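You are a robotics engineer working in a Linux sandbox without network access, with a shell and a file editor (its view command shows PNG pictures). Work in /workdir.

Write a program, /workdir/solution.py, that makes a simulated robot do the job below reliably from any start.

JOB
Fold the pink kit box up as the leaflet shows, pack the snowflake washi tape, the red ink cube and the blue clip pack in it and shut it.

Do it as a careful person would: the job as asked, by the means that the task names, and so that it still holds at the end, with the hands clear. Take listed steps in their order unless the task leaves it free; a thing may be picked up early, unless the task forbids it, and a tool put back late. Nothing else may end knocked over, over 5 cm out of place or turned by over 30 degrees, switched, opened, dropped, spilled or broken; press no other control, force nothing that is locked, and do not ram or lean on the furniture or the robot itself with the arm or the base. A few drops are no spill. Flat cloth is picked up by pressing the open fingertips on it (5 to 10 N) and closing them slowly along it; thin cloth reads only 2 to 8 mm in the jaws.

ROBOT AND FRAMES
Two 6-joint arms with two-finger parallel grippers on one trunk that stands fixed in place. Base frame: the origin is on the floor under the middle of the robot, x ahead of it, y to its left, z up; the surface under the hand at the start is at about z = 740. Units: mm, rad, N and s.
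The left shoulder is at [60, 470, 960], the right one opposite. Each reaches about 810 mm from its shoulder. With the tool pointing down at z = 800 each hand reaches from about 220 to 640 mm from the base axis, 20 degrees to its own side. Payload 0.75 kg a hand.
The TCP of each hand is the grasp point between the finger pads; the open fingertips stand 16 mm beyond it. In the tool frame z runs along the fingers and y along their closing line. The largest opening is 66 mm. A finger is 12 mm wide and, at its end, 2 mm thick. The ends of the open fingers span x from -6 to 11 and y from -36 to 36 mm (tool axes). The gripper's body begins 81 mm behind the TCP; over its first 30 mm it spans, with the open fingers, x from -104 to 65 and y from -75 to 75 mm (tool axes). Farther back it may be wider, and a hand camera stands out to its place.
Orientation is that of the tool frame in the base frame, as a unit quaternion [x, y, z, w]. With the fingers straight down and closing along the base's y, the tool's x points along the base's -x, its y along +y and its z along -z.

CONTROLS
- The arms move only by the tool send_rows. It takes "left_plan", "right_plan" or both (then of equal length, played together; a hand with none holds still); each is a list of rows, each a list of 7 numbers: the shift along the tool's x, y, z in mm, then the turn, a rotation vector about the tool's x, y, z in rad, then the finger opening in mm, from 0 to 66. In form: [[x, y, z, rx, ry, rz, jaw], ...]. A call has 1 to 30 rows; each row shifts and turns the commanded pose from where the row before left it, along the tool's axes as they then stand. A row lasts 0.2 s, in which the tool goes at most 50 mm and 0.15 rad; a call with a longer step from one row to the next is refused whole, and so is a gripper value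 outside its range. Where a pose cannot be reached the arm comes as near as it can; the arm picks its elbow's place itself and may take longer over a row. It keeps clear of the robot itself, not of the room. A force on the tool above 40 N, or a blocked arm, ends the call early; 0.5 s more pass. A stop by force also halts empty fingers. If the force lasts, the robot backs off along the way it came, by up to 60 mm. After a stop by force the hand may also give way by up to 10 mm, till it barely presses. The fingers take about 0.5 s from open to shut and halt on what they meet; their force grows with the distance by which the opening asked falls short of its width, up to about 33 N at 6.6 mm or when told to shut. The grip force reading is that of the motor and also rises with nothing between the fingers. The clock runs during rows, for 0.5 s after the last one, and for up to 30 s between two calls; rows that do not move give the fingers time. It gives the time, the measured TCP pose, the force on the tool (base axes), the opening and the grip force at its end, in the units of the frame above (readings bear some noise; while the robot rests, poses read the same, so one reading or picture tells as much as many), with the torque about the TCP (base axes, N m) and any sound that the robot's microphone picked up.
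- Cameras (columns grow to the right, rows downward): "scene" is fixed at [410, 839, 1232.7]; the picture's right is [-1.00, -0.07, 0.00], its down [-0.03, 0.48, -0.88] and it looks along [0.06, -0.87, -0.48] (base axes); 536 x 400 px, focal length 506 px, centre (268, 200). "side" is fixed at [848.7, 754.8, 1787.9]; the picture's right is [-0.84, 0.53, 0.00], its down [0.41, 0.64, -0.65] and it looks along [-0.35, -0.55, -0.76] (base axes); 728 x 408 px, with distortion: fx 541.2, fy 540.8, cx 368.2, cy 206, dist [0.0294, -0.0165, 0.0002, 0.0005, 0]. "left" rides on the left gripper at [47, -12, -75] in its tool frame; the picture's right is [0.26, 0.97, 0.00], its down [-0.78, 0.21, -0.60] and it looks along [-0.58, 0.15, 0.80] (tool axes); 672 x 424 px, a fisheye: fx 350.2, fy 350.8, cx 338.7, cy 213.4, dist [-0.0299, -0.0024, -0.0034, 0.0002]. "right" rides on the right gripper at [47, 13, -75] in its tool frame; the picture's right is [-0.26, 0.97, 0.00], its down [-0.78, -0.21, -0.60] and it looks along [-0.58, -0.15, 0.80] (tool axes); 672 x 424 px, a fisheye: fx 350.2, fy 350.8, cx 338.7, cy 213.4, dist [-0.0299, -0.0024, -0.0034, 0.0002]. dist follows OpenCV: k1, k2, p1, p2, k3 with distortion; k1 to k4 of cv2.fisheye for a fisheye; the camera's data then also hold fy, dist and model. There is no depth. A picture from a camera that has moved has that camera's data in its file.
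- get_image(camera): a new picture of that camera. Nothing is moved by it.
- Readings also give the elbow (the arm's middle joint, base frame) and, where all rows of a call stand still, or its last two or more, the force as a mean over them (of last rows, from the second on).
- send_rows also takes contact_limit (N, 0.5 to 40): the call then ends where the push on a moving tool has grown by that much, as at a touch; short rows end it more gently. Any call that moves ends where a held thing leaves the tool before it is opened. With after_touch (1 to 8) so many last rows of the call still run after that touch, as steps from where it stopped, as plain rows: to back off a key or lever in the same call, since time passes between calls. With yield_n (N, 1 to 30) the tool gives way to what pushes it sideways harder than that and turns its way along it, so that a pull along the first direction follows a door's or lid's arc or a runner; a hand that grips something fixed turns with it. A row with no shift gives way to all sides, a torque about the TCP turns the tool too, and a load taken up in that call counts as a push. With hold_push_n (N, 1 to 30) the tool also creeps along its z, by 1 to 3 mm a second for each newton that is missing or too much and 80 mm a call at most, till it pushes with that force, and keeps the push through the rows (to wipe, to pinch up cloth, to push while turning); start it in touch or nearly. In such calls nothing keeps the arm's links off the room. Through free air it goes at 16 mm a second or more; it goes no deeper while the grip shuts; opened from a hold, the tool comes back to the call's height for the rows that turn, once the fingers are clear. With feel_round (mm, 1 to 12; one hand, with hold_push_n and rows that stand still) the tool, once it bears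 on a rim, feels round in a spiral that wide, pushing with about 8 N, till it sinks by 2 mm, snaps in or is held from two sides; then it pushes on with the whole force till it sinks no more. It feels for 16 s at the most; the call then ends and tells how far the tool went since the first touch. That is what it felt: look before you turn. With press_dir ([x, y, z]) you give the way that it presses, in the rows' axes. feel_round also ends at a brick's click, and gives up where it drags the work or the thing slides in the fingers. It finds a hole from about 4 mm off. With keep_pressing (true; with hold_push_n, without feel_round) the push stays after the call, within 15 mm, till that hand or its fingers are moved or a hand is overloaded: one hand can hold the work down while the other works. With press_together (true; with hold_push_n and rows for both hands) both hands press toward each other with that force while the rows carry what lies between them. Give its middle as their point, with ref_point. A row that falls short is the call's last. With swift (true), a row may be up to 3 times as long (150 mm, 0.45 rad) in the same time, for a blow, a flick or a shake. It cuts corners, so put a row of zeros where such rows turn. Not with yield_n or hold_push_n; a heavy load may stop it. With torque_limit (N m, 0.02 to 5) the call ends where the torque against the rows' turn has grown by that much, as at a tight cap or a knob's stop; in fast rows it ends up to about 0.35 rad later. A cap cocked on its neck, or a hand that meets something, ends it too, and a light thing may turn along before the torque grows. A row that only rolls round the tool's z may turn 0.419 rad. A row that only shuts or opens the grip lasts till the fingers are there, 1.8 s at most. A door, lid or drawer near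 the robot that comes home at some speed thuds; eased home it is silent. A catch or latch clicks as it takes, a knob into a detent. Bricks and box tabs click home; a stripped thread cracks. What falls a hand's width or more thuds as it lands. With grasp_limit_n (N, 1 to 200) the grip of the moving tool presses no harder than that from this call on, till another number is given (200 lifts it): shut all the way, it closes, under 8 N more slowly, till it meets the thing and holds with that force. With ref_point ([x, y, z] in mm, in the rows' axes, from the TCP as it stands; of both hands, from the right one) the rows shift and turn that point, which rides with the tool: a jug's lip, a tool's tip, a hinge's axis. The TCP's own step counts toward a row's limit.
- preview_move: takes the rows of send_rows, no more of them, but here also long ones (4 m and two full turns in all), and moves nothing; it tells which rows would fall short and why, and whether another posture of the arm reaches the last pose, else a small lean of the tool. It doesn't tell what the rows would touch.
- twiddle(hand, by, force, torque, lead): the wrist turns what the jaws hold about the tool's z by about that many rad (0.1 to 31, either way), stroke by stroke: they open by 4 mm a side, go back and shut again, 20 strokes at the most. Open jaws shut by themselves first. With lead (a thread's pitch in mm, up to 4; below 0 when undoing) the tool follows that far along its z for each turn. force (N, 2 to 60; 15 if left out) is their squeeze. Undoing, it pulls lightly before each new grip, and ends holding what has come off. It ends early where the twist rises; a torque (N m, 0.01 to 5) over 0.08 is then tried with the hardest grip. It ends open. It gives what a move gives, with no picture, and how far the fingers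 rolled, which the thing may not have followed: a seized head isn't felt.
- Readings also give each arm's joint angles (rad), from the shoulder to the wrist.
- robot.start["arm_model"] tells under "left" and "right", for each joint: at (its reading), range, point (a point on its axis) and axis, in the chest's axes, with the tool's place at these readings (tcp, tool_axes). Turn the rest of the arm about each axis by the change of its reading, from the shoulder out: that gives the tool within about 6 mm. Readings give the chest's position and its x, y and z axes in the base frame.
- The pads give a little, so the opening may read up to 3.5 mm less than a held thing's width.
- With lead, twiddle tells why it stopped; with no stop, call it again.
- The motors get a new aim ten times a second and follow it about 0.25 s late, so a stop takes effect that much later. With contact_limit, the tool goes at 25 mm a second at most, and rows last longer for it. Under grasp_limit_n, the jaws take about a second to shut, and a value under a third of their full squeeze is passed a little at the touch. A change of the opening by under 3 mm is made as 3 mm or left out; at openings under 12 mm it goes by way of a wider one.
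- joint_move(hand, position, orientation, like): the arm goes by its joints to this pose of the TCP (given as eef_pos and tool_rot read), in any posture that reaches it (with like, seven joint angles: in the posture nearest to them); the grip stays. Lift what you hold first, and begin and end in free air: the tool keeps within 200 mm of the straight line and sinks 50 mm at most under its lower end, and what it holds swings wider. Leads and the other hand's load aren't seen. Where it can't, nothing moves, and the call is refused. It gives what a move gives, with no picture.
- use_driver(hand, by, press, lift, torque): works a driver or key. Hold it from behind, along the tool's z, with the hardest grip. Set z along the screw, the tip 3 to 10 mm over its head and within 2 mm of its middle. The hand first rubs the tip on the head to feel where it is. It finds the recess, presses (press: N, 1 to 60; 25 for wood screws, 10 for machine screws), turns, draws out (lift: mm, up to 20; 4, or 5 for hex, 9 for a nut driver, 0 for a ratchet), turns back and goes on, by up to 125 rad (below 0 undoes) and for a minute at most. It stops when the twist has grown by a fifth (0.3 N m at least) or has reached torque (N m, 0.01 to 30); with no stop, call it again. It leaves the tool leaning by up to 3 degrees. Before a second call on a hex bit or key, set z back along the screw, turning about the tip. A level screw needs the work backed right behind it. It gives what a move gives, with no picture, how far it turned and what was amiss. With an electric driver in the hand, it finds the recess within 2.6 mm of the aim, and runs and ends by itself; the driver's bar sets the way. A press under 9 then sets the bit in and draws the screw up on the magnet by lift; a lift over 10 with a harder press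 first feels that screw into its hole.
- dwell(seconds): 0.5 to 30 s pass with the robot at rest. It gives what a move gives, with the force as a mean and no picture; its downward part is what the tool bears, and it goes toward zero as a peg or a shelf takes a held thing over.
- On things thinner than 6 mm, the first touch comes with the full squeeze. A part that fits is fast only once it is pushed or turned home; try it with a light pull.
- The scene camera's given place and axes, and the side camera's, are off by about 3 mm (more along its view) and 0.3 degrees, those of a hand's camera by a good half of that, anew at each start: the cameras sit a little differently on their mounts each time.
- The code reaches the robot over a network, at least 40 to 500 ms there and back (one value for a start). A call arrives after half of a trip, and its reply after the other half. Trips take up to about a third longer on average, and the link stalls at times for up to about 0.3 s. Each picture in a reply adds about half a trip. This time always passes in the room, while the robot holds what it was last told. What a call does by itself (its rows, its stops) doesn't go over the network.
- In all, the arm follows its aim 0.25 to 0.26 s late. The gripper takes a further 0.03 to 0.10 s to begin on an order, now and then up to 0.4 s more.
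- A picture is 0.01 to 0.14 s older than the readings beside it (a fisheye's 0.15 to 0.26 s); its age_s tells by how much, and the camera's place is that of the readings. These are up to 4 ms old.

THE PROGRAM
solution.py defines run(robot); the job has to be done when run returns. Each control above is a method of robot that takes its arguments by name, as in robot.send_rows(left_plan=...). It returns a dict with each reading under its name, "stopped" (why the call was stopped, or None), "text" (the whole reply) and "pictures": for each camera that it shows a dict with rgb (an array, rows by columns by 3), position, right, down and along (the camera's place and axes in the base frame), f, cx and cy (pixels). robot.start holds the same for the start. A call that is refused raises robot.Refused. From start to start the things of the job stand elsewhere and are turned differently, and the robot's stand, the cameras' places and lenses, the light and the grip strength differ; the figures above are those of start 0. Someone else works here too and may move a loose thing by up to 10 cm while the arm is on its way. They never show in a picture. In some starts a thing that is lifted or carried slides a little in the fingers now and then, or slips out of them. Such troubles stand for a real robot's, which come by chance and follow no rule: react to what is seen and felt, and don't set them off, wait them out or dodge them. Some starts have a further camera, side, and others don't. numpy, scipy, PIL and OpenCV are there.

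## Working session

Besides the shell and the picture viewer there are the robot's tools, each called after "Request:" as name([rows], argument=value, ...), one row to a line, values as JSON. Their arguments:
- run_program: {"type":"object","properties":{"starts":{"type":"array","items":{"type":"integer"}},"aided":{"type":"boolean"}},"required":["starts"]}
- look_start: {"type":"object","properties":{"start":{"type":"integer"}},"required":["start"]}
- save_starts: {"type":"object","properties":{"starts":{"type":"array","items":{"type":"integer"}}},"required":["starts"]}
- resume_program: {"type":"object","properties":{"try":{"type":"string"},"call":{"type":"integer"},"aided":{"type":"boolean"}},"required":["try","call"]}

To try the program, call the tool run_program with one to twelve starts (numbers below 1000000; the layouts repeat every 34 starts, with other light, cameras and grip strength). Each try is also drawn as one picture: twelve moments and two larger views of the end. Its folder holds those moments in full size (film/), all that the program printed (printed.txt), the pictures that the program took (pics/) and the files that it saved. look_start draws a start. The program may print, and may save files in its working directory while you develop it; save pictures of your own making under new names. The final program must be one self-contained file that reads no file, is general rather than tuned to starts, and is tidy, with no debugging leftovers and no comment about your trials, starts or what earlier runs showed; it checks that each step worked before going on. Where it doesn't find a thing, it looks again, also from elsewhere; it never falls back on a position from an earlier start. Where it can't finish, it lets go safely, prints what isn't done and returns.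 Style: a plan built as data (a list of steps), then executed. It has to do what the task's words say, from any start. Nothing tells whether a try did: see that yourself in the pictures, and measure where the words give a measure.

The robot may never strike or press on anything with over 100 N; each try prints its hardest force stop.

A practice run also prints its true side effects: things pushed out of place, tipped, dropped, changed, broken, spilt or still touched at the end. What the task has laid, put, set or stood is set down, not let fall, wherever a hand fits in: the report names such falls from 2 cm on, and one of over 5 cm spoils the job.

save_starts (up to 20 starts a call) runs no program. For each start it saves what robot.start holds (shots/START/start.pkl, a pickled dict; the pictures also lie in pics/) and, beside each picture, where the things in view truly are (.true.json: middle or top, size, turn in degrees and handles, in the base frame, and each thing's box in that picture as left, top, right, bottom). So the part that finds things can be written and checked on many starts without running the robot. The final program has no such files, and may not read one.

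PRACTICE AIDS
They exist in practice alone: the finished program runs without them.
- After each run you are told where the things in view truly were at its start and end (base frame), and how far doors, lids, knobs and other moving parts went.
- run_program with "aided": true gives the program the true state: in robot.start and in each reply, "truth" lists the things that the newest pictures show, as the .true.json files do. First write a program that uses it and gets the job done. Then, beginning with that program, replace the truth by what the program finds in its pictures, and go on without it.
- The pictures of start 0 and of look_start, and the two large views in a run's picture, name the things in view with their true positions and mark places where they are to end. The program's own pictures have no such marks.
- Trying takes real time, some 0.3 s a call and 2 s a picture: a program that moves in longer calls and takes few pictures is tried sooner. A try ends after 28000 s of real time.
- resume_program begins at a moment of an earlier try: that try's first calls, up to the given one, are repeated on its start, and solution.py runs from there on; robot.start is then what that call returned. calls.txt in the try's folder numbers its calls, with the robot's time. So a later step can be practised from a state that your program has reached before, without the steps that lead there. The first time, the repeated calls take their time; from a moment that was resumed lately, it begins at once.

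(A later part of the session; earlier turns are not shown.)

Request:
run_program(starts=[123,124,125,126,127,128,129,130,131,132,133,134], aided=true)

```text
start 123: the program ran to its end; ended at 1322 s after 614 calls; force stops 0; side effects: none; picture: runs/059_start123/film.png
truly, at the start (base frame, mm): pink kit box middle [405.0, 166.0, 741.0], turned -86.0 degrees; snowflake washi tape middle [365.0, -176.0, 757.0], turned 169.0 degrees; pink kit box inside top [407.0, 166.0, 743.0], turned -86.0 degrees; red ink cube middle [394.0, -103.0, 757.0], turned -23.0 degrees; blue clip pack middle [445.0, -42.0, 757.0], turned -37.0 degrees; pink kit box front wall middle [315.0, 160.0, 741.0], turned to -0.0 degrees (shut 90.0, open 0.0); goods board middle [401.0, -107.0, 744.0], turned -31.0 degrees; pink kit box wall top middle [288.0, 158.0, 741.0], turned to -0.0 degrees (shut 90.0, open 0.0); pink kit box inner wall middle [262.0, 156.0, 741.0], turned to 0.0 degrees (shut 90.0, open 0.0); pink kit box right front ear middle [320.0, 60.0, 741.0], turned to -0.0 degrees (shut 90.0, open 0.0); pink kit box left front ear middle [306.0, 259.0, 741.0], turned to -0.0 degrees (shut 90.0, open 0.0); pink kit box right side middle [412.0, 66.0, 741.0], turned to -0.0 degrees (shut 90.0, open 0.0); pink kit box left side middle [398.0, 266.0, 741.0], turned to -0.0 degrees (shut 90.0, open 0.0); pink kit box back wall middle [495.0, 172.0, 741.0], turned to -0.0 degrees (shut 90.0, open 0.0); pink kit box right back ear middle [501.0, 72.0, 741.0], turned to 0.0 degrees (shut 90.0, open 0.0); pink kit box left back ear middle [488.0, 272.0, 741.0], turned to 0.0 degrees (shut 90.0, open 0.0)
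truly, at the end (base frame, mm): pink kit box middle [331.0, 119.0, 741.0], turned 2.0 degrees; snowflake washi tape middle [309.0, 146.0, 752.0], turned 163.0 degrees; pink kit box inside top [331.0, 121.0, 743.0], turned 2.0 degrees; pink kit box back wall middle [329.0, 187.0, 765.0], turned to 87.2 degrees (shut 90.0, open 0.0); pink kit box left back ear middle [279.0, 181.0, 765.0], turned to 89.4 degrees (shut 90.0, open 0.0); pink kit box lid middle [331.0, 126.0, 790.0], turned to 91.7 degrees (shut 90.0, open 0.0); pink kit box left lid wing middle [259.0, 121.0, 772.0], turned to 90.1 degrees (shut 90.0, open 0.0); pink kit box left side middle [254.0, 117.0, 765.0], turned to 89.6 degrees (shut 90.0, open 0.0); pink kit box right lid wing middle [403.0, 125.0, 772.0], turned to 90.7 degrees (shut 90.0, open 0.0); pink kit box right side middle [408.0, 121.0, 765.0], turned to 89.6 degrees (shut 90.0, open 0.0); goods board middle [396.0, -109.0, 744.0], turned -38.0 degrees; pink kit box wall top middle [333.0, 56.0, 788.0], turned to 92.7 degrees (shut 90.0, open 0.0); pink kit box lid flap middle [333.0, 64.0, 772.0], turned to 87.7 degrees (shut 90.0, open 0.0); pink kit box inner wall middle [333.0, 59.0, 765.0], turned to 86.4 degrees (shut 90.0, open 0.0); pink kit box left front ear middle [285.0, 54.0, 765.0], turned to 89.6 degrees (shut 90.0, open 0.0); pink kit box front wall middle [333.0, 52.0, 765.0], turned to 89.4 degrees (shut 90.0, open 0.0)
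truly, parts that move: pink kit box front wall turns from 90 (shut) to 0 (open) degrees: -0 at the start, -3.8 to 91.1 on the way, 89.4 at the end; pink kit box wall top turns from 90 (shut) to 0 (open) degrees: -0 at the start, -0.9 to 97.3 on the way, 92.7 at the end; pink kit box inner wall turns from 90 (shut) to 0 (open) degrees: 0 at the start, -0.4 to 109.5 on the way, 86.4 at the end; pink kit box right front ear turns from 90 (shut) to 0 (open) degrees: -0 at the start, -8.1 to 146.9 on the way, 89.6 at the end; pink kit box left front ear turns from 90 (shut) to 0 (open) degrees: -0 at the start, -20.2 to 145.9 on the way, 89.6 at the end; pink kit box right side turns from 90 (shut) to 0 (open) degrees: -0 at the start, -0 to 138.4 on the way, 89.6 at the end; pink kit box left side turns from 90 (shut) to 0 (open) degrees: -0 at the start, -0 to 143.4 on the way, 89.6 at the end; pink kit box back wall turns from 90 (shut) to 0 (open) degrees: -0 at the start, -3.6 to 90.6 on the way, 87.2 at the end
The box is folded, packed and shut.

start 124: the program ran to its end; ended at 1312 s after 609 calls; force stops 0; side effects: none; picture: runs/059_start124/film.png
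truly, at the start (base frame, mm): pink kit box middle [438.0, 266.0, 741.0], turned -59.0 degrees; snowflake washi tape middle [433.0, -61.0, 757.0], turned 25.0 degrees; pink kit box inside top [440.0, 266.0, 743.0], turned -59.0 degrees; red ink cube middle [453.0, -137.0, 757.0], turned -167.0 degrees; blue clip pack middle [447.0, -216.0, 757.0], turned 179.0 degrees; pink kit box front wall middle [361.0, 220.0, 741.0], turned to -0.0 degrees (shut 90.0, open 0.0); pink kit box wall top middle [337.0, 206.0, 741.0], turned to -0.0 degrees (shut 90.0, open 0.0); pink kit box inner wall middle [315.0, 193.0, 741.0], turned to 0.0 degrees (shut 90.0, open 0.0); pink kit box right front ear middle [410.0, 132.0, 741.0], turned to -0.0 degrees (shut 90.0, open 0.0); pink kit box left front ear middle [308.0, 305.0, 741.0], turned to -0.0 degrees (shut 90.0, open 0.0); pink kit box right side middle [489.0, 179.0, 741.0], turned to -0.0 degrees (shut 90.0, open 0.0); pink kit box left side middle [387.0, 352.0, 741.0], turned to -0.0 degrees (shut 90.0, open 0.0); pink kit box back wall middle [516.0, 312.0, 741.0], turned to -0.0 degrees (shut 90.0, open 0.0); goods board middle [445.0, -138.0, 744.0], turned -175.0 degrees; pink kit box right back ear middle [566.0, 225.0, 741.0], turned to 0.0 degrees (shut 90.0, open 0.0); pink kit box left back ear middle [465.0, 397.0, 741.0], turned to 0.0 degrees (shut 90.0, open 0.0)
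truly, at the end (base frame, mm): pink kit box middle [338.0, 80.0, 741.0], turned 2.0 degrees; pink kit box inside top [338.0, 82.0, 743.0], turned 2.0 degrees; blue clip pack middle [373.0, 77.0, 752.0], turned -178.0 degrees; pink kit box back wall middle [336.0, 148.0, 765.0], turned to 87.3 degrees (shut 90.0, open 0.0); pink kit box left back ear middle [285.0, 142.0, 765.0], turned to 89.4 degrees (shut 90.0, open 0.0); pink kit box lid middle [337.0, 87.0, 788.0], turned to 92.7 degrees (shut 90.0, open 0.0); goods board middle [443.0, -138.0, 744.0], turned -168.0 degrees; pink kit box left lid wing middle [266.0, 82.0, 771.0], turned to 90.3 degrees (shut 90.0, open 0.0); pink kit box left side middle [261.0, 78.0, 765.0], turned to 89.3 degrees (shut 90.0, open 0.0); pink kit box right lid wing middle [409.0, 86.0, 771.0], turned to 90.4 degrees (shut 90.0, open 0.0); pink kit box right side middle [414.0, 82.0, 765.0], turned to 89.3 degrees (shut 90.0, open 0.0); pink kit box wall top middle [340.0, 16.0, 789.0], turned to 89.7 degrees (shut 90.0, open 0.0); pink kit box lid flap middle [339.0, 25.0, 769.0], turned to 86.9 degrees (shut 90.0, open 0.0)
truly, parts that move: pink kit box front wall turns from 90 (shut) to 0 (open) degrees: -0 at the start, -2.1 to 91 on the way, 89.4 at the end; pink kit box wall top turns from 90 (shut) to 0 (open) degrees: -0 at the start, -1.1 to 97.3 on the way, 89.7 at the end; pink kit box inner wall turns from 90 (shut) to 0 (open) degrees: 0 at the start, -0.6 to 111.2 on the way, 89.4 at the end; pink kit box right front ear turns from 90 (shut) to 0 (open) degrees: -0 at the start, -8.3 to 145.7 on the way, 89.6 at the end; pink kit box left front ear turns from 90 (shut) to 0 (open) degrees: -0 at the start, -19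 to 146.1 on the way, 89.6 at the end; pink kit box right side turns from 90 (shut) to 0 (open) degrees: -0 at the start, -0 to 138.5 on the way, 89.3 at the end; pink kit box left side turns from 90 (shut) to 0 (open) degrees: -0 at the start, -0 to 142.9 on the way, 89.3 at the end; pink kit box back wall turns from 90 (shut) to 0 (open) degrees: -0 at the start, -4.8 to 90.6 on the way, 87.3 at the end
The box is folded, packed and shut.

start 125: the program ran to its end; ended at 1380 s after 661 calls; force stops 0; side effects: none; picture: runs/059_start125/film.png
truly, at the start (base frame, mm): pink kit box middle [341.0, 197.0, 741.0], turned -97.0 degrees; snowflake washi tape middle [387.0, -29.0, 757.0], turned -2.0 degrees; pink kit box inside top [343.0, 197.0, 743.0], turned -97.0 degrees; red ink cube middle [370.0, -106.0, 757.0], turned 166.0 degrees; blue clip pack middle [330.0, -174.0, 757.0], turned 152.0 degrees; pink kit box left back ear middle [443.0, 284.0, 741.0], turned to 0.0 degrees (shut 90.0, open 0.0); goods board middle [363.0, -103.0, 744.0], turned 158.0 degrees; pink kit box left lid wing middle [529.0, 262.0, 741.0], turned to 0.0 degrees (shut 90.0, open 0.0); pink kit box left side middle [354.0, 296.0, 741.0], turned to -0.0 degrees (shut 90.0, open 0.0); pink kit box back wall middle [431.0, 185.0, 741.0], turned to -0.0 degrees (shut 90.0, open 0.0); pink kit box lid middle [515.0, 174.0, 741.0], turned to -0.0 degrees (shut 90.0, open 0.0); pink kit box left front ear middle [263.0, 308.0, 741.0], turned to -0.0 degrees (shut 90.0, open 0.0); pink kit box lid flap middle [595.0, 164.0, 741.0], turned to 0.0 degrees (shut 90.0, open 0.0); box leaflet middle [734.0, 263.0, 873.0], turned -94.0 degrees; pink kit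 box right back ear middle [417.0, 86.0, 741.0], turned to 0.0 degrees (shut 90.0, open 0.0); pink kit box right lid wing middle [506.0, 85.0, 741.0], turned to 0.0 degrees (shut 90.0, open 0.0)
truly, at the end (base frame, mm): pink kit box middle [347.0, 123.0, 741.0], turned 1.0 degrees; snowflake washi tape middle [323.0, 151.0, 752.0], turned 2.0 degrees; pink kit box inside top [347.0, 124.0, 743.0], turned 1.0 degrees; red ink cube middle [317.0, 102.0, 752.0], turned -179.0 degrees; blue clip pack middle [376.0, 119.0, 752.0], turned -178.0 degrees; pink kit box back wall middle [346.0, 190.0, 765.0], turned to 87.4 degrees (shut 90.0, open 0.0); pink kit box left back ear middle [296.0, 185.0, 765.0], turned to 89.4 degrees (shut 90.0, open 0.0); pink kit box right back ear middle [396.0, 187.0, 765.0], turned to 89.4 degrees (shut 90.0, open 0.0); pink kit box lid middle [347.0, 130.0, 787.0], turned to 94.1 degrees (shut 90.0, open 0.0); pink kit box left lid wing middle [275.0, 126.0, 769.0], turned to 89.9 degrees (shut 90.0, open 0.0); pink kit box left side middle [270.0, 121.0, 765.0], turned to 89.5 degrees (shut 90.0, open 0.0); pink kit box right lid wing middle [419.0, 129.0, 769.0], turned to 90.7 degrees (shut 90.0, open 0.0); pink kit box right side middle [424.0, 124.0, 765.0], turned to 89.5 degrees (shut 90.0, open 0.0); pink kit box wall top middle [348.0, 59.0, 789.0], turned to 90.4 degrees (shut 90.0, open 0.0); goods board middle [360.0, -97.0, 744.0], turned 161.0 degrees; pink kit box lid flap middle [348.0, 67.0, 766.0], turned to 85.5 degrees (shut 90.0, open 0.0)
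truly, parts that move: pink kit box left back ear turns from 90 (shut) to 0 (open) degrees: 0 at the start, -14.8 to 145.7 on the way, 89.4 at the end; pink kit box left lid wing turns from 90 (shut) to 0 (open) degrees: 0 at the start, -0.2 to 153.9 on the way, 89.9 at the end; pink kit box left side turns from 90 (shut) to 0 (open) degrees: -0 at the start, -0 to 141.6 on the way, 89.5 at the end; pink kit box back wall turns from 90 (shut) to 0 (open) degrees: -0 at the start, -3.8 to 90.6 on the way, 87.4 at the end; pink kit box lid turns from 90 (shut) to 0 (open) degrees: -0 at the start, -0.1 to 94.1 on the way, 94.1 at the end; pink kit box left front ear turns from 90 (shut) to 0 (open) degrees: -0 at the start, -14.8 to 145.1 on the way, 89.6 at the end; pink kit box lid flap turns from 90 (shut) to 0 (open) degrees: 0 at the start, -14.6 to 114.1 on the way, 85.5 at the end; pink kit box right back ear turns from 90 (shut) to 0 (open) degrees: 0 at the start, -5.6 to 145.9 on the way, 89.4 at the end
The box is folded, packed and shut.

start 126: the program ran to its end; ended at 1014 s after 450 calls; force stops 2, the hardest at 52 N; side effects: kb board was pushed out of place; picture: runs/059_start126/film.png
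truly, at the start (base frame, mm): pink kit box middle [441.0, 134.0, 741.0], turned 0.0 degrees; snowflake washi tape middle [414.0, -112.0, 757.0], turned 18.0 degrees; pink kit box inside top [441.0, 136.0, 743.0], turned 0.0 degrees; red ink cube middle [424.0, -191.0, 757.0], turned -174.0 degrees; blue clip pack middle [409.0, -268.0, 757.0], turned 172.0 degrees; goods board middle [416.0, -191.0, 744.0], turned 178.0 degrees; pink kit box left front ear middle [340.0, 42.0, 741.0], turned to -0.0 degrees (shut 90.0, open 0.0); pink kit box inner wall middle [440.0, -9.0, 741.0], turned to 0.0 degrees (shut 90.0, open 0.0); pink kit box left side middle [340.0, 134.0, 741.0], turned to -0.0 degrees (shut 90.0, open 0.0); pink kit box wall top middle [440.0, 17.0, 741.0], turned to -0.0 degrees (shut 90.0, open 0.0); pink kit box left back ear middle [341.0, 224.0, 741.0], turned to 0.0 degrees (shut 90.0, open 0.0); pink kit box front wall middle [440.0, 44.0, 741.0], turned to -0.0 degrees (shut 90.0, open 0.0); pink kit box back wall middle [441.0, 225.0, 741.0], turned to -0.0 degrees (shut 90.0, open 0.0); pink kit box right front ear middle [540.0, 42.0, 741.0], turned to -0.0 degrees (shut 90.0, open 0.0); pink kit box left lid wing middle [351.0, 313.0, 741.0], turned to 0.0 degrees (shut 90.0, open 0.0); pink kit box right side middle [541.0, 134.0, 741.0], turned to -0.0 degrees (shut 90.0, open 0.0)
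truly, at the end (base frame, mm): pink kit box middle [353.0, 25.0, 741.0], turned 4.0 degrees; snowflake washi tape middle [411.0, -247.0, 757.0], turned 20.0 degrees; pink kit box inside top [353.0, 26.0, 743.0], turned 4.0 degrees; red ink cube middle [424.0, -324.0, 757.0], turned -172.0 degrees; blue clip pack middle [412.0, -403.0, 757.0], turned 174.0 degrees; pink kit box lid flap middle [336.0, 280.0, 747.0], turned to 1.3 degrees (shut 90.0, open 0.0); goods board middle [416.0, -325.0, 744.0], turned -180.0 degrees; pink kit box lid middle [342.0, 200.0, 744.0], turned to -0.0 degrees (shut 90.0, open 0.0); pink kit box left lid wing middle [252.0, 197.0, 745.0], turned to 1.2 degrees (shut 90.0, open 0.0); pink kit box right lid wing middle [431.0, 208.0, 744.0], turned to 0.2 degrees (shut 90.0, open 0.0); pink kit box back wall middle [347.0, 115.0, 742.0], turned to 1.5 degrees (shut 90.0, open 0.0); pink kit box left back ear middle [296.0, 87.0, 767.0], turned to 85.1 degrees (shut 90.0, open 0.0); pink kit box wall top middle [360.0, -74.0, 780.0], turned to 30.9 degrees (shut 90.0, open 0.0); pink kit box right back ear middle [403.0, 94.0, 769.0], turned to 84.4 degrees (shut 90.0, open 0.0); pink kit box inner wall middle [358.0, -55.0, 796.0], turned to 67.5 degrees (shut 90.0, open 0.0); pink kit box front wall middle [358.0, -58.0, 759.0], turned to 47.9 degrees (shut 90.0, open 0.0)
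truly, parts that move: pink kit box left front ear turns from 90 (shut) to 0 (open) degrees: -0 at the start, -18.4 to 146.2 on the way, 85.7 at the end; pink kit box inner wall turns from 90 (shut) to 0 (open) degrees: 0 at the start, -0.6 to 118.9 on the way, 67.5 at the end; pink kit box left side turns from 90 (shut) to 0 (open) degrees: -0 at the start, -0 to 142.7 on the way, 84.2 at the end; pink kit box wall top turns from 90 (shut) to 0 (open) degrees: -0 at the start, -1 to 94 on the way, 30.9 at the end; pink kit box left back ear turns from 90 (shut) to 0 (open) degrees: 0 at the start, -18.4 to 146.8 on the way, 85.1 at the end; pink kit box front wall turns from 90 (shut) to 0 (open) degrees: -0 at the start, -3.3 to 91.2 on the way, 47.9 at the end; pink kit box back wall turns from 90 (shut) to 0 (open) degrees: -0 at the start, -3 to 26.5 on the way, 1.5 at the end; pink kit box right front ear turns from 90 (shut) to 0 (open) degrees: -0 at the start, -8.3 to 146.2 on the way, 85.6 at the end
Not done: roll the inner wall over; start the back wall; raise the bac

start 127: the program ran to its end; ended at 1466 s after 666 calls; force stops 0; side effects: none; picture: runs/059_start127/film.png
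truly, at the start (base frame, mm): pink kit box middle [371.0, 280.0, 741.0], turned -90.0 degrees; snowflake washi tape middle [373.0, -144.0, 757.0], turned -164.0 degrees; pink kit box inside top [373.0, 280.0, 743.0], turned -90.0 degrees; red ink cube middle [366.0, -65.0, 757.0], turned 4.0 degrees; blue clip pack middle [384.0, 12.0, 757.0], turned -10.0 degrees; goods board middle [374.0, -66.0, 744.0], turned -4.0 degrees; pink kit box right side middle [372.0, 180.0, 741.0], turned to -0.0 degrees (shut 90.0, open 0.0); pink kit box right front ear middle [279.0, 180.0, 741.0], turned to -0.0 degrees (shut 90.0, open 0.0); pink kit box front wall middle [281.0, 280.0, 741.0], turned to -0.0 degrees (shut 90.0, open 0.0); pink kit box right back ear middle [462.0, 181.0, 741.0], turned to 0.0 degrees (shut 90.0, open 0.0); pink kit box wall top middle [254.0, 279.0, 741.0], turned to -0.0 degrees (shut 90.0, open 0.0); pink kit box back wall middle [462.0, 281.0, 741.0], turned to -0.0 degrees (shut 90.0, open 0.0); pink kit box inner wall middle [228.0, 279.0, 741.0], turned to 0.0 degrees (shut 90.0, open 0.0); pink kit box left side middle [371.0, 380.0, 741.0], turned to -0.0 degrees (shut 90.0, open 0.0); pink kit box left front ear middle [278.0, 380.0, 741.0], turned to -0.0 degrees (shut 90.0, open 0.0); pink kit box right lid wing middle [550.0, 192.0, 741.0], turned to 0.0 degrees (shut 90.0, open 0.0)
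truly, at the end (base frame, mm): pink kit box middle [334.0, 152.0, 741.0], turned 1.0 degrees; snowflake washi tape middle [315.0, 181.0, 752.0], turned -165.0 degrees; pink kit box inside top [334.0, 154.0, 743.0], turned 1.0 degrees; red ink cube middle [313.0, 127.0, 752.0], turned 2.0 degrees; blue clip pack middle [371.0, 147.0, 752.0], turned 1.0 degrees; pink kit box back wall middle [333.0, 220.0, 765.0], turned to 87.3 degrees (shut 90.0, open 0.0); pink kit box left back ear middle [283.0, 214.0, 765.0], turned to 89.4 degrees (shut 90.0, open 0.0); pink kit box right back ear middle [383.0, 217.0, 765.0], turned to 89.4 degrees (shut 90.0, open 0.0); pink kit box lid middle [334.0, 159.0, 788.0], turned to 93.2 degrees (shut 90.0, open 0.0); pink kit box left lid wing middle [263.0, 155.0, 770.0], turned to 90.8 degrees (shut 90.0, open 0.0); pink kit box left side middle [258.0, 150.0, 765.0], turned to 89.4 degrees (shut 90.0, open 0.0); pink kit box right lid wing middle [406.0, 158.0, 770.0], turned to 91.0 degrees (shut 90.0, open 0.0); pink kit box right side middle [411.0, 154.0, 765.0], turned to 89.4 degrees (shut 90.0, open 0.0); pink kit box wall top middle [336.0, 89.0, 788.0], turned to 91.1 degrees (shut 90.0, open 0.0); pink kit box lid flap middle [336.0, 97.0, 768.0], turned to 86.4 degrees (shut 90.0, open 0.0); pink kit box inner wall middle [336.0, 92.0, 765.0], turned to 88.1 degrees (shut 90.0, open 0.0)
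truly, parts that move: pink kit box right side turns from 90 (shut) to 0 (open) degrees: -0 at the start, -0 to 138.5 on the way, 89.4 at the end; pink kit box right front ear turns from 90 (shut) to 0 (open) degrees: -0 at the start, -8.3 to 145.8 on the way, 89.6 at the end; pink kit box front wall turns from 90 (shut) to 0 (open) degrees: -0 at the start, -2.8 to 91.1 on the way, 89.4 at the end; pink kit box right back ear turns from 90 (shut) to 0 (open) degrees: 0 at the start, -8.3 to 145.8 on the way, 89.4 at the end; pink kit box wall top turns from 90 (shut) to 0 (open) degrees: -0 at the start, -1.1 to 98.3 on the way, 91.1 at the end; pink kit box back wall turns from 90 (shut) to 0 (open) degrees: -0 at the start, -3.5 to 90.6 on the way, 87.3 at the end; pink kit box inner wall turns from 90 (shut) to 0 (open) degrees: 0 at the start, -0.6 to 110.3 on the way, 88.1 at the end; pink kit box left side turns from 90 (shut) to 0 (open) degrees: -0 at the start, -0 to 142.9 on the way, 89.4 at the end
The box is folded, packed and shut.

start 128: the program ran to its end; ended at 1247 s after 600 calls; force stops 0; side effects: none; picture: runs/059_start128/film.png
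truly, at the start (base frame, mm): pink kit box middle [446.0, 234.0, 741.0], turned 32.0 degrees; snowflake washi tape middle [331.0, -217.0, 757.0], turned -151.0 degrees; pink kit box inside top [445.0, 235.0, 743.0], turned 32.0 degrees; red ink cube middle [306.0, -142.0, 757.0], turned 17.0 degrees; blue clip pack middle [306.0, -63.0, 757.0], turned 3.0 degrees; goods board middle [314.0, -141.0, 744.0], turned 9.0 degrees; pink kit box left side middle [361.0, 180.0, 741.0], turned to -0.0 degrees (shut 90.0, open 0.0); pink kit box left back ear middle [313.0, 256.0, 741.0], turned to 0.0 degrees (shut 90.0, open 0.0); pink kit box left front ear middle [411.0, 102.0, 741.0], turned to -0.0 degrees (shut 90.0, open 0.0); pink kit box back wall middle [397.0, 310.0, 741.0], turned to -0.0 degrees (shut 90.0, open 0.0); pink kit box front wall middle [494.0, 157.0, 741.0], turned to -0.0 degrees (shut 90.0, open 0.0); pink kit box left lid wing middle [275.0, 336.0, 741.0], turned to 0.0 degrees (shut 90.0, open 0.0); pink kit box wall top middle [509.0, 135.0, 741.0], turned to -0.0 degrees (shut 90.0, open 0.0); pink kit box inner wall middle [523.0, 112.0, 741.0], turned to 0.0 degrees (shut 90.0, open 0.0); pink kit box lid middle [352.0, 382.0, 741.0], turned to -0.0 degrees (shut 90.0, open 0.0); pink kit box right side middle [530.0, 287.0, 741.0], turned to -0.0 degrees (shut 90.0, open 0.0)
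truly, at the end (base frame, mm): pink kit box middle [340.0, 80.0, 741.0], turned 1.0 degrees; snowflake washi tape middle [314.0, 110.0, 752.0], turned -154.0 degrees; pink kit box inside top [340.0, 81.0, 743.0], turned 1.0 degrees; red ink cube middle [312.0, 60.0, 752.0], turned 2.0 degrees; blue clip pack middle [371.0, 79.0, 752.0], turned 1.0 degrees; pink kit box back wall middle [339.0, 147.0, 765.0], turned to 87.3 degrees (shut 90.0, open 0.0); pink kit box left back ear middle [288.0, 143.0, 765.0], turned to 89.4 degrees (shut 90.0, open 0.0); pink kit box right back ear middle [389.0, 144.0, 765.0], turned to 89.4 degrees (shut 90.0, open 0.0); goods board middle [312.0, -142.0, 744.0], turned 6.0 degrees; pink kit box lid middle [340.0, 87.0, 788.0], turned to 93.1 degrees (shut 90.0, open 0.0); pink kit box left lid wing middle [268.0, 83.0, 770.0], turned to 90.2 degrees (shut 90.0, open 0.0); pink kit box left side middle [263.0, 79.0, 765.0], turned to 89.3 degrees (shut 90.0, open 0.0); pink kit box right lid wing middle [411.0, 85.0, 770.0], turned to 90.5 degrees (shut 90.0, open 0.0); pink kit box right side middle [416.0, 81.0, 765.0], turned to 89.3 degrees (shut 90.0, open 0.0); pink kit box wall top middle [341.0, 16.0, 789.0], turned to 90.5 degrees (shut 90.0, open 0.0); pink kit box lid flap middle [340.0, 25.0, 769.0], turned to 86.5 degrees (shut 90.0, open 0.0)
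truly, parts that move: pink kit box left side turns from 90 (shut) to 0 (open) degrees: -0 at the start, -0 to 144.5 on the way, 89.3 at the end; pink kit box left back ear turns from 90 (shut) to 0 (open) degrees: 0 at the start, -23.2 to 145.7 on the way, 89.4 at the end; pink kit box left front ear turns from 90 (shut) to 0 (open) degrees: -0 at the start, -23.2 to 145.7 on the way, 89.6 at the end; pink kit box back wall turns from 90 (shut) to 0 (open) degrees: -0 at the start, -5.5 to 90.6 on the way, 87.3 at the end; pink kit box front wall turns from 90 (shut) to 0 (open) degrees: -0 at the start, -3.6 to 91 on the way, 89.4 at the end; pink kit box left lid wing turns from 90 (shut) to 0 (open) degrees: 0 at the start, 0 to 155.4 on the way, 90.2 at the end; pink kit box wall top turns from 90 (shut) to 0 (open) degrees: -0 at the start, -1.2 to 97.6 on the way, 90.5 at the end; pink kit box inner wall turns from 90 (shut) to 0 (open) degrees: 0 at the start, -0.7 to 111.7 on the way, 88.6 at the end
The box is folded, packed and shut.

start 129: the program ran to its end; ended at 1348 s after 607 calls; force stops 0; side effects: none; picture: runs/059_start129/film.png
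truly, at the start (base frame, mm): pink kit box middle [465.0, 80.0, 741.0], turned 15.0 degrees; snowflake washi tape middle [496.0, -184.0, 757.0], turned -63.0 degrees; pink kit box inside top [464.0, 82.0, 743.0], turned 15.0 degrees; red ink cube middle [420.0, -206.0, 757.0], turned 105.0 degrees; blue clip pack middle [341.0, -203.0, 757.0], turned 91.0 degrees; goods board middle [419.0, -198.0, 744.0], turned 97.0 degrees; pink kit box left back ear middle [345.0, 140.0, 741.0], turned to 0.0 degrees (shut 90.0, open 0.0); pink kit box left side middle [368.0, 54.0, 741.0], turned to -0.0 degrees (shut 90.0, open 0.0); pink kit box inner wall middle [503.0, -59.0, 741.0], turned to 0.0 degrees (shut 90.0, open 0.0); pink kit box left front ear middle [393.0, -35.0, 741.0], turned to -0.0 degrees (shut 90.0, open 0.0); pink kit box left lid wing middle [332.0, 228.0, 741.0], turned to 0.0 degrees (shut 90.0, open 0.0); pink kit box wall top middle [496.0, -33.0, 741.0], turned to -0.0 degrees (shut 90.0, open 0.0); pink kit box back wall middle [441.0, 167.0, 741.0], turned to -0.0 degrees (shut 90.0, open 0.0); pink kit box front wall middle [489.0, -7.0, 741.0], turned to -0.0 degrees (shut 90.0, open 0.0); pink kit box lid middle [419.0, 249.0, 741.0], turned to -0.0 degrees (shut 90.0, open 0.0); pink kit box lid flap middle [398.0, 327.0, 741.0], turned to 0.0 degrees (shut 90.0, open 0.0)
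truly, at the end (base frame, mm): pink kit box middle [344.0, 59.0, 741.0], turned 1.0 degrees; snowflake washi tape middle [322.0, 84.0, 752.0], turned -64.0 degrees; pink kit box inside top [344.0, 61.0, 743.0], turned 1.0 degrees; red ink cube middle [322.0, 36.0, 752.0], turned 91.0 degrees; blue clip pack middle [380.0, 57.0, 752.0], turned 1.0 degrees; goods board middle [415.0, -191.0, 744.0], turned 97.0 degrees; pink kit box back wall middle [342.0, 127.0, 765.0], turned to 87.4 degrees (shut 90.0, open 0.0); pink kit box left back ear middle [292.0, 121.0, 765.0], turned to 89.4 degrees (shut 90.0, open 0.0); pink kit box right back ear middle [393.0, 124.0, 765.0], turned to 89.4 degrees (shut 90.0, open 0.0); pink kit box lid middle [344.0, 66.0, 788.0], turned to 93.4 degrees (shut 90.0, open 0.0); pink kit box left lid wing middle [272.0, 62.0, 770.0], turned to 90.1 degrees (shut 90.0, open 0.0); pink kit box left side middle [267.0, 57.0, 765.0], turned to 89.3 degrees (shut 90.0, open 0.0); pink kit box right lid wing middle [415.0, 65.0, 770.0], turned to 90.6 degrees (shut 90.0, open 0.0); pink kit box right side middle [420.0, 61.0, 765.0], turned to 89.3 degrees (shut 90.0, open 0.0)
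truly, parts that move: pink kit box left back ear turns from 90 (shut) to 0 (open) degrees: 0 at the start, -13.9 to 146.5 on the way, 89.4 at the end; pink kit box left side turns from 90 (shut) to 0 (open) degrees: -0 at the start, -0 to 141.1 on the way, 89.3 at the end; pink kit box inner wall turns from 90 (shut) to 0 (open) degrees: 0 at the start, -0.8 to 111.6 on the way, 89 at the end; pink kit box left front ear turns from 90 (shut) to 0 (open) degrees: -0 at the start, -13.9 to 145.9 on the way, 89.6 at the end; pink kit box left lid wing turns from 90 (shut) to 0 (open) degrees: 0 at the start, 0 to 155.4 on the way, 90.1 at the end; pink kit box wall top turns from 90 (shut) to 0 (open) degrees: -0 at the start, -1.1 to 96.7 on the way, 90.1 at the end; pink kit box back wall turns from 90 (shut) to 0 (open) degrees: -0 at the start, -6.3 to 90.6 on the way, 87.4 at the end; pink kit box front wall turns from 90 (shut) to 0 (open) degrees: -0 at the start, -1.7 to 91.3 on the way, 89.4 at the end
The box is folded, packed and shut.

start 130: the program ran to its end; ended at 1244 s after 554 calls; force stops 0; side effects: none; picture: runs/059_start130/film.png
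truly, at the start (base frame, mm): pink kit box middle [410.0, 116.0, 741.0], turned -32.0 degrees; snowflake washi tape middle [294.0, -210.0, 757.0], turned 138.0 degrees; pink kit box inside top [411.0, 117.0, 743.0], turned -32.0 degrees; red ink cube middle [357.0, -161.0, 757.0], turned -54.0 degrees; blue clip pack middle [431.0, -135.0, 757.0], turned -68.0 degrees; pink kit box left side middle [325.0, 168.0, 741.0], turned to -0.0 degrees (shut 90.0, open 0.0); pink kit box left front ear middle [277.0, 90.0, 741.0], turned to -0.0 degrees (shut 90.0, open 0.0); pink kit box front wall middle [363.0, 39.0, 741.0], turned to -0.0 degrees (shut 90.0, open 0.0); pink kit box wall top middle [349.0, 16.0, 741.0], turned to -0.0 degrees (shut 90.0, open 0.0); pink kit box inner wall middle [335.0, -7.0, 741.0], turned to 0.0 degrees (shut 90.0, open 0.0); pink kit box left back ear middle [373.0, 244.0, 741.0], turned to 0.0 degrees (shut 90.0, open 0.0); pink kit box back wall middle [458.0, 192.0, 741.0], turned to -0.0 degrees (shut 90.0, open 0.0); pink kit box right side middle [496.0, 63.0, 741.0], turned to -0.0 degrees (shut 90.0, open 0.0); pink kit box right front ear middle [447.0, -16.0, 741.0], turned to -0.0 degrees (shut 90.0, open 0.0); goods board middle [361.0, -168.0, 744.0], turned -62.0 degrees; pink kit box right back ear middle [543.0, 139.0, 741.0], turned to 0.0 degrees (shut 90.0, open 0.0)
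truly, at the end (base frame, mm): pink kit box middle [346.0, 60.0, 741.0], turned 2.0 degrees; snowflake washi tape middle [327.0, 87.0, 752.0], turned 135.0 degrees; pink kit box inside top [346.0, 61.0, 743.0], turned 2.0 degrees; red ink cube middle [325.0, 39.0, 752.0], turned -88.0 degrees; blue clip pack middle [378.0, 54.0, 752.0], turned 1.0 degrees; goods board middle [360.0, -169.0, 744.0], turned -65.0 degrees; pink kit box back wall middle [343.0, 127.0, 765.0], turned to 87.3 degrees (shut 90.0, open 0.0); pink kit box left back ear middle [293.0, 121.0, 765.0], turned to 89.4 degrees (shut 90.0, open 0.0); pink kit box right back ear middle [394.0, 125.0, 765.0], turned to 89.4 degrees (shut 90.0, open 0.0); pink kit box lid middle [345.0, 67.0, 788.0], turned to 92.9 degrees (shut 90.0, open 0.0); pink kit box left lid wing middle [273.0, 62.0, 771.0], turned to 90.1 degrees (shut 90.0, open 0.0); pink kit box left side middle [269.0, 57.0, 765.0], turned to 89.2 degrees (shut 90.0, open 0.0); pink kit box right lid wing middle [417.0, 66.0, 771.0], turned to 91.0 degrees (shut 90.0, open 0.0); pink kit box right side middle [422.0, 62.0, 765.0], turned to 89.2 degrees (shut 90.0, open 0.0)
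truly, parts that move: pink kit box left side turns from 90 (shut) to 0 (open) degrees: -0 at the start, -0 to 142.4 on the way, 89.2 at the end; pink kit box left front ear turns from 90 (shut) to 0 (open) degrees: -0 at the start, -17.5 to 146 on the way, 89.6 at the end; pink kit box front wall turns from 90 (shut) to 0 (open) degrees: -0 at the start, -1.4 to 91.1 on the way, 89.4 at the end; pink kit box wall top turns from 90 (shut) to 0 (open) degrees: -0 at the start, -1.6 to 93.5 on the way, 87.1 at the end; pink kit box inner wall turns from 90 (shut) to 0 (open) degrees: 0 at the start, -0.8 to 111 on the way, 92 at the end; pink kit box left back ear turns from 90 (shut) to 0 (open) degrees: 0 at the start, -17.5 to 146.2 on the way, 89.4 at the end; pink kit box back wall turns from 90 (shut) to 0 (open) degrees: -0 at the start, -3.6 to 90.6 on the way, 87.3 at the end; pink kit box right side turns from 90 (shut) to 0 (open) degrees: -0 at the start, -0 to 137 on the way, 89.2 at the end
The box is folded, packed and shut.

start 131: the program ran to its end; ended at 1278 s after 591 calls; force stops 0; side effects: none; picture: runs/059_start131/film.png
truly, at the start (base frame, mm): pink kit box middle [396.0, 140.0, 741.0], turned -16.0 degrees; snowflake washi tape middle [475.0, -236.0, 757.0], turned -97.0 degrees; pink kit box inside top [396.0, 142.0, 743.0], turned -16.0 degrees; red ink cube middle [400.0, -213.0, 757.0], turned 71.0 degrees; blue clip pack middle [336.0, -166.0, 757.0], turned 57.0 degrees; goods board middle [403.0, -205.0, 744.0], turned 63.0 degrees; pink kit box left side middle [299.0, 167.0, 741.0], turned to -0.0 degrees (shut 90.0, open 0.0); pink kit box left front ear middle [275.0, 78.0, 741.0], turned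 to -0.0 degrees (shut 90.0, open 0.0); pink kit box front wall middle [371.0, 53.0, 741.0], turned to -0.0 degrees (shut 90.0, open 0.0); pink kit box wall top middle [364.0, 27.0, 741.0], turned to -0.0 degrees (shut 90.0, open 0.0); pink kit box left back ear middle [324.0, 254.0, 741.0], turned to 0.0 degrees (shut 90.0, open 0.0); pink kit box back wall middle [420.0, 227.0, 741.0], turned to -0.0 degrees (shut 90.0, open 0.0); pink kit box inner wall middle [357.0, 2.0, 741.0], turned to 0.0 degrees (shut 90.0, open 0.0); pink kit box right side middle [492.0, 113.0, 741.0], turned to -0.0 degrees (shut 90.0, open 0.0); pink kit box right front ear middle [467.0, 24.0, 741.0], turned to -0.0 degrees (shut 90.0, open 0.0); pink kit box right back ear middle [516.0, 200.0, 741.0], turned to 0.0 degrees (shut 90.0, open 0.0)
truly, at the end (base frame, mm): pink kit box middle [345.0, 52.0, 741.0], turned 2.0 degrees; snowflake washi tape middle [321.0, 78.0, 752.0], turned -95.0 degrees; pink kit box inside top [344.0, 54.0, 743.0], turned 2.0 degrees; red ink cube middle [319.0, 36.0, 752.0], turned 91.0 degrees; blue clip pack middle [380.0, 48.0, 752.0], turned 1.0 degrees; goods board middle [398.0, -209.0, 744.0], turned 63.0 degrees; pink kit box back wall middle [343.0, 120.0, 765.0], turned to 87.3 degrees (shut 90.0, open 0.0); pink kit box left back ear middle [293.0, 114.0, 765.0], turned to 89.4 degrees (shut 90.0, open 0.0); pink kit box right back ear middle [393.0, 117.0, 765.0], turned to 89.4 degrees (shut 90.0, open 0.0); pink kit box lid middle [344.0, 60.0, 789.0], turned to 92.6 degrees (shut 90.0, open 0.0); pink kit box left lid wing middle [273.0, 55.0, 771.0], turned to 90.9 degrees (shut 90.0, open 0.0); pink kit box left side middle [268.0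, 50.0, 765.0], turned to 89.6 degrees (shut 90.0, open 0.0); pink kit box right lid wing middle [416.0, 59.0, 771.0], turned to 90.9 degrees (shut 90.0, open 0.0); pink kit box right side middle [421.0, 54.0, 765.0], turned to 89.6 degrees (shut 90.0, open 0.0)
truly, parts that move: pink kit box left side turns from 90 (shut) to 0 (open) degrees: -0 at the start, -0 to 141.8 on the way, 89.6 at the end; pink kit box left front ear turns from 90 (shut) to 0 (open) degrees: -0 at the start, -15.3 to 145.4 on the way, 89.6 at the end; pink kit box front wall turns from 90 (shut) to 0 (open) degrees: -0 at the start, -4.2 to 91.2 on the way, 89.4 at the end; pink kit box wall top turns from 90 (shut) to 0 (open) degrees: -0 at the start, -0.9 to 97.5 on the way, 90.8 at the end; pink kit box left back ear turns from 90 (shut) to 0 (open) degrees: 0 at the start, -15.2 to 146 on the way, 89.4 at the end; pink kit box back wall turns from 90 (shut) to 0 (open) degrees: -0 at the start, -6.2 to 90.6 on the way, 87.3 at the end; pink kit box inner wall turns from 90 (shut) to 0 (open) degrees: 0 at the start, -0.5 to 109.7 on the way, 88.4 at the end; pink kit box right side turns from 90 (shut) to 0 (open) degrees: -0 at the start, -0 to 138.4 on the way, 89.6 at the end
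The box is folded, packed and shut.

start 132: the program ran to its end; ended at 1256 s after 599 calls; force stops 0; side effects: none; picture: runs/059_start132/film.png
truly, at the start (base frame, mm): pink kit box middle [436.0, 112.0, 741.0], turned -21.0 degrees; snowflake washi tape middle [432.0, -143.0, 757.0], turned 9.0 degrees; pink kit box inside top [436.0, 114.0, 743.0], turned -21.0 degrees; red ink cube middle [429.0, -222.0, 757.0], turned 177.0 degrees; blue clip pack middle [402.0, -296.0, 757.0], turned 163.0 degrees; goods board middle [422.0, -220.0, 744.0], turned 169.0 degrees; pink kit box left side middle [342.0, 148.0, 741.0], turned to -0.0 degrees (shut 90.0, open 0.0); pink kit box left front ear middle [309.0, 62.0, 741.0], turned to -0.0 degrees (shut 90.0, open 0.0); pink kit box left back ear middle [375.0, 232.0, 741.0], turned to 0.0 degrees (shut 90.0, open 0.0); pink kit box front wall middle [403.0, 28.0, 741.0], turned to -0.0 degrees (shut 90.0, open 0.0); pink kit box wall top middle [394.0, 3.0, 741.0], turned to -0.0 degrees (shut 90.0, open 0.0); pink kit box inner wall middle [384.0, -22.0, 741.0], turned to 0.0 degrees (shut 90.0, open 0.0); pink kit box back wall middle [468.0, 197.0, 741.0], turned to -0.0 degrees (shut 90.0, open 0.0); pink kit box right front ear middle [496.0, -10.0, 741.0], turned to -0.0 degrees (shut 90.0, open 0.0); pink kit box right side middle [529.0, 76.0, 741.0], turned to -0.0 degrees (shut 90.0, open 0.0); pink kit box left lid wing middle [416.0, 311.0, 741.0], turned to 0.0 degrees (shut 90.0, open 0.0)
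truly, at the end (base frame, mm): pink kit box middle [335.0, 53.0, 741.0], turned 0.0 degrees; snowflake washi tape middle [316.0, 82.0, 752.0], turned 12.0 degrees; pink kit box inside top [335.0, 54.0, 743.0], turned 0.0 degrees; red ink cube middle [312.0, 33.0, 752.0], turned -180.0 degrees; blue clip pack middle [373.0, 49.0, 752.0], turned 180.0 degrees; goods board middle [417.0, -226.0, 744.0], turned 172.0 degrees; pink kit box back wall middle [335.0, 120.0, 765.0], turned to 87.4 degrees (shut 90.0, open 0.0); pink kit box left back ear middle [285.0, 116.0, 765.0], turned to 89.4 degrees (shut 90.0, open 0.0); pink kit box right back ear middle [385.0, 117.0, 765.0], turned to 89.4 degrees (shut 90.0, open 0.0); pink kit box lid middle [335.0, 60.0, 787.0], turned to 93.6 degrees (shut 90.0, open 0.0); pink kit box left lid wing middle [264.0, 57.0, 770.0], turned to 90.8 degrees (shut 90.0, open 0.0); pink kit box left side middle [259.0, 52.0, 765.0], turned to 89.5 degrees (shut 90.0, open 0.0); pink kit box right lid wing middle [407.0, 58.0, 770.0], turned to 91.0 degrees (shut 90.0, open 0.0); pink kit box right side middle [412.0, 53.0, 765.0], turned to 89.5 degrees (shut 90.0, open 0.0); pink kit box wall top middle [336.0, -11.0, 788.0], turned to 91.2 degrees (shut 90.0, open 0.0)
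truly, parts that move: pink kit box left side turns from 90 (shut) to 0 (open) degrees: -0 at the start, -0 to 143.9 on the way, 89.5 at the end; pink kit box left front ear turns from 90 (shut) to 0 (open) degrees: -0 at the start, -21.7 to 146 on the way, 89.6 at the end; pink kit box left back ear turns from 90 (shut) to 0 (open) degrees: 0 at the start, -21.7 to 145.6 on the way, 89.4 at the end; pink kit box front wall turns from 90 (shut) to 0 (open) degrees: -0 at the start, -1.4 to 90.7 on the way, 89.4 at the end; pink kit box wall top turns from 90 (shut) to 0 (open) degrees: -0 at the start, -0.9 to 97.4 on the way, 91.2 at the end; pink kit box inner wall turns from 90 (shut) to 0 (open) degrees: 0 at the start, -0.6 to 106.2 on the way, 87.9 at the end; pink kit box back wall turns from 90 (shut) to 0 (open) degrees: -0 at the start, -2.3 to 90.6 on the way, 87.4 at the end; pink kit box right front ear turns from 90 (shut) to 0 (open) degrees: -0 at the start, -9.4 to 145.5 on the way, 89.6 at the end
The box is folded, packed and shut.

start 133: the program ran to its end; ended at 1412 s after 672 calls; force stops 0; side effects: none; picture: runs/059_start133/film.png
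truly, at the start (base frame, mm): pink kit box middle [326.0, 165.0, 741.0], turned -85.0 degrees; snowflake washi tape middle [317.0, -73.0, 757.0], turned 29.0 degrees; pink kit box inside top [327.0, 165.0, 743.0], turned -85.0 degrees; red ink cube middle [342.0, -148.0, 757.0], turned -163.0 degrees; blue clip pack middle [343.0, -227.0, 757.0], turned -177.0 degrees; pink kit box right side middle [334.0, 65.0, 741.0], turned to -0.0 degrees (shut 90.0, open 0.0); pink kit box right back ear middle [423.0, 73.0, 741.0], turned to 0.0 degrees (shut 90.0, open 0.0); pink kit box back wall middle [416.0, 173.0, 741.0], turned to -0.0 degrees (shut 90.0, open 0.0); pink kit box right front ear middle [242.0, 58.0, 741.0], turned to -0.0 degrees (shut 90.0, open 0.0); pink kit box front wall middle [236.0, 158.0, 741.0], turned to -0.0 degrees (shut 90.0, open 0.0); pink kit box wall top middle [209.0, 156.0, 741.0], turned to -0.0 degrees (shut 90.0, open 0.0); goods board middle [334.0, -149.0, 744.0], turned -171.0 degrees; pink kit box left side middle [318.0, 265.0, 741.0], turned to -0.0 degrees (shut 90.0, open 0.0); pink kit box inner wall middle [182.0, 154.0, 741.0], turned to 0.0 degrees (shut 90.0, open 0.0); pink kit box right lid wing middle [511.0, 90.0, 741.0], turned to 0.0 degrees (shut 90.0, open 0.0); pink kit box lid middle [500.0, 179.0, 741.0], turned to -0.0 degrees (shut 90.0, open 0.0)
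truly, at the end (base frame, mm): pink kit box middle [346.0, 73.0, 741.0], turned 0.0 degrees; snowflake washi tape middle [326.0, 106.0, 752.0], turned 16.0 degrees; pink kit box inside top [346.0, 74.0, 743.0], turned 0.0 degrees; red ink cube middle [324.0, 50.0, 752.0], turned 180.0 degrees; blue clip pack middle [380.0, 68.0, 752.0], turned 180.0 degrees; pink kit box back wall middle [346.0, 140.0, 765.0], turned to 87.4 degrees (shut 90.0, open 0.0); pink kit box left back ear middle [296.0, 136.0, 765.0], turned to 89.4 degrees (shut 90.0, open 0.0); goods board middle [329.0, -160.0, 744.0], turned -178.0 degrees; pink kit box right back ear middle [396.0, 137.0, 765.0], turned to 89.4 degrees (shut 90.0, open 0.0); pink kit box lid middle [346.0, 80.0, 787.0], turned to 93.6 degrees (shut 90.0, open 0.0); pink kit box left lid wing middle [275.0, 77.0, 770.0], turned to 91.2 degrees (shut 90.0, open 0.0); pink kit box left side middle [270.0, 72.0, 765.0], turned to 89.5 degrees (shut 90.0, open 0.0); pink kit box right lid wing middle [418.0, 78.0, 770.0], turned to 91.5 degrees (shut 90.0, open 0.0); pink kit box right side middle [423.0, 73.0, 765.0], turned to 89.5 degrees (shut 90.0, open 0.0); pink kit box wall top middle [347.0, 9.0, 788.0], turned to 91.5 degrees (shut 90.0, open 0.0); pink kit box lid flap middle [347.0, 17.0, 767.0], turned to 86.1 degrees (shut 90.0, open 0.0)
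truly, parts that move: pink kit box right side turns from 90 (shut) to 0 (open) degrees: -0 at the start, -0.2 to 138.5 on the way, 89.5 at the end; pink kit box right back ear turns from 90 (shut) to 0 (open) degrees: 0 at the start, -8.2 to 146 on the way, 89.4 at the end; pink kit box back wall turns from 90 (shut) to 0 (open) degrees: -0 at the start, -2.7 to 90.6 on the way, 87.4 at the end; pink kit box right front ear turns from 90 (shut) to 0 (open) degrees: -0 at the start, -8.2 to 145.8 on the way, 89.6 at the end; pink kit box front wall turns from 90 (shut) to 0 (open) degrees: -0 at the start, -1.8 to 91.1 on the way, 89.4 at the end; pink kit box wall top turns from 90 (shut) to 0 (open) degrees: -0 at the start, -0.9 to 97.2 on the way, 91.5 at the end; pink kit box left side turns from 90 (shut) to 0 (open) degrees: -0 at the start, -0 to 142.6 on the way, 89.5 at the end; pink kit box inner wall turns from 90 (shut) to 0 (open) degrees: 0 at the start, -0.4 to 106.6 on the way, 87.6 at the end
The box is folded, packed and shut.

start 134: the program ran to its end; ended at 1408 s after 627 calls; force stops 0; side effects: none; picture: runs/059_start134/film.png
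truly, at the start (base frame, mm): pink kit box middle [379.0, 259.0, 741.0], turned -106.0 degrees; snowflake washi tape middle [477.0, -99.0, 757.0], turned -89.0 degrees; pink kit box inside top [381.0, 259.0, 743.0], turned -106.0 degrees; red ink cube middle [399.0, -86.0, 757.0], turned 79.0 degrees; blue clip pack middle [329.0, -48.0, 757.0], turned 65.0 degrees; pink kit box front wall middle [292.0, 284.0, 741.0], turned to -0.0 degrees (shut 90.0, open 0.0); pink kit box right side middle [351.0, 163.0, 741.0], turned to -0.0 degrees (shut 90.0, open 0.0); pink kit box wall top middle [266.0, 292.0, 741.0], turned to -0.0 degrees (shut 90.0, open 0.0); pink kit box right front ear middle [262.0, 189.0, 741.0], turned to -0.0 degrees (shut 90.0, open 0.0); pink kit box back wall middle [466.0, 234.0, 741.0], turned to -0.0 degrees (shut 90.0, open 0.0); pink kit box inner wall middle [241.0, 299.0, 741.0], turned to 0.0 degrees (shut 90.0, open 0.0); goods board middle [402.0, -78.0, 744.0], turned 71.0 degrees; pink kit box left side middle [407.0, 355.0, 741.0], turned to -0.0 degrees (shut 90.0, open 0.0); pink kit box right back ear middle [437.0, 138.0, 741.0], turned to 0.0 degrees (shut 90.0, open 0.0); pink kit box left front ear middle [318.0, 381.0, 741.0], turned to -0.0 degrees (shut 90.0, open 0.0); pink kit box left back ear middle [493.0, 330.0, 741.0], turned to 0.0 degrees (shut 90.0, open 0.0)
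truly, at the end (base frame, mm): pink kit box middle [344.0, 111.0, 741.0], turned 1.0 degrees; snowflake washi tape middle [322.0, 139.0, 752.0], turned -98.0 degrees; pink kit box inside top [344.0, 112.0, 743.0], turned 1.0 degrees; red ink cube middle [319.0, 90.0, 752.0], turned 92.0 degrees; blue clip pack middle [377.0, 105.0, 752.0], turned 2.0 degrees; pink kit box back wall middle [343.0, 178.0, 765.0], turned to 87.4 degrees (shut 90.0, open 0.0); pink kit box left back ear middle [293.0, 173.0, 765.0], turned to 89.4 degrees (shut 90.0, open 0.0); pink kit box lid middle [344.0, 118.0, 787.0], turned to 93.6 degrees (shut 90.0, open 0.0); pink kit box left lid wing middle [272.0, 114.0, 770.0], turned to 90.7 degrees (shut 90.0, open 0.0); pink kit box left side middle [267.0, 109.0, 765.0], turned to 89.5 degrees (shut 90.0, open 0.0); pink kit box right side middle [421.0, 112.0, 765.0], turned to 89.5 degrees (shut 90.0, open 0.0); pink kit box wall top middle [345.0, 47.0, 788.0], turned to 91.6 degrees (shut 90.0, open 0.0); pink kit box lid flap middle [345.0, 55.0, 767.0], turned to 86.0 degrees (shut 90.0, open 0.0); pink kit box inner wall middle [345.0, 51.0, 765.0], turned to 87.6 degrees (shut 90.0, open 0.0); pink kit box left front ear middle [298.0, 46.0, 765.0], turned to 89.6 degrees (shut 90.0, open 0.0); goods board middle [402.0, -81.0, 744.0], turned 62.0 degrees
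truly, parts that move: pink kit box front wall turns from 90 (shut) to 0 (open) degrees: -0 at the start, -3.8 to 91.1 on the way, 89.4 at the end; pink kit box right side turns from 90 (shut) to 0 (open) degrees: -0 at the start, -0 to 137.3 on the way, 89.5 at the end; pink kit box wall top turns from 90 (shut) to 0 (open) degrees: -0 at the start, -1 to 97.5 on the way, 91.6 at the end; pink kit box right front ear turns from 90 (shut) to 0 (open) degrees: -0 at the start, -5.9 to 145.1 on the way, 89.6 at the end; pink kit box back wall turns from 90 (shut) to 0 (open) degrees: -0 at the start, -2.7 to 90.6 on the way, 87.4 at the end; pink kit box inner wall turns from 90 (shut) to 0 (open) degrees: 0 at the start, -0.7 to 107.6 on the way, 87.6 at the end; pink kit box left side turns from 90 (shut) to 0 (open) degrees: -0 at the start, -0 to 142 on the way, 89.5 at the end; pink kit box right back ear turns from 90 (shut) to 0 (open) degrees: 0 at the start, -5.8 to 146 on the way, 89.4 at the end
The box is folded, packed and shut.
```

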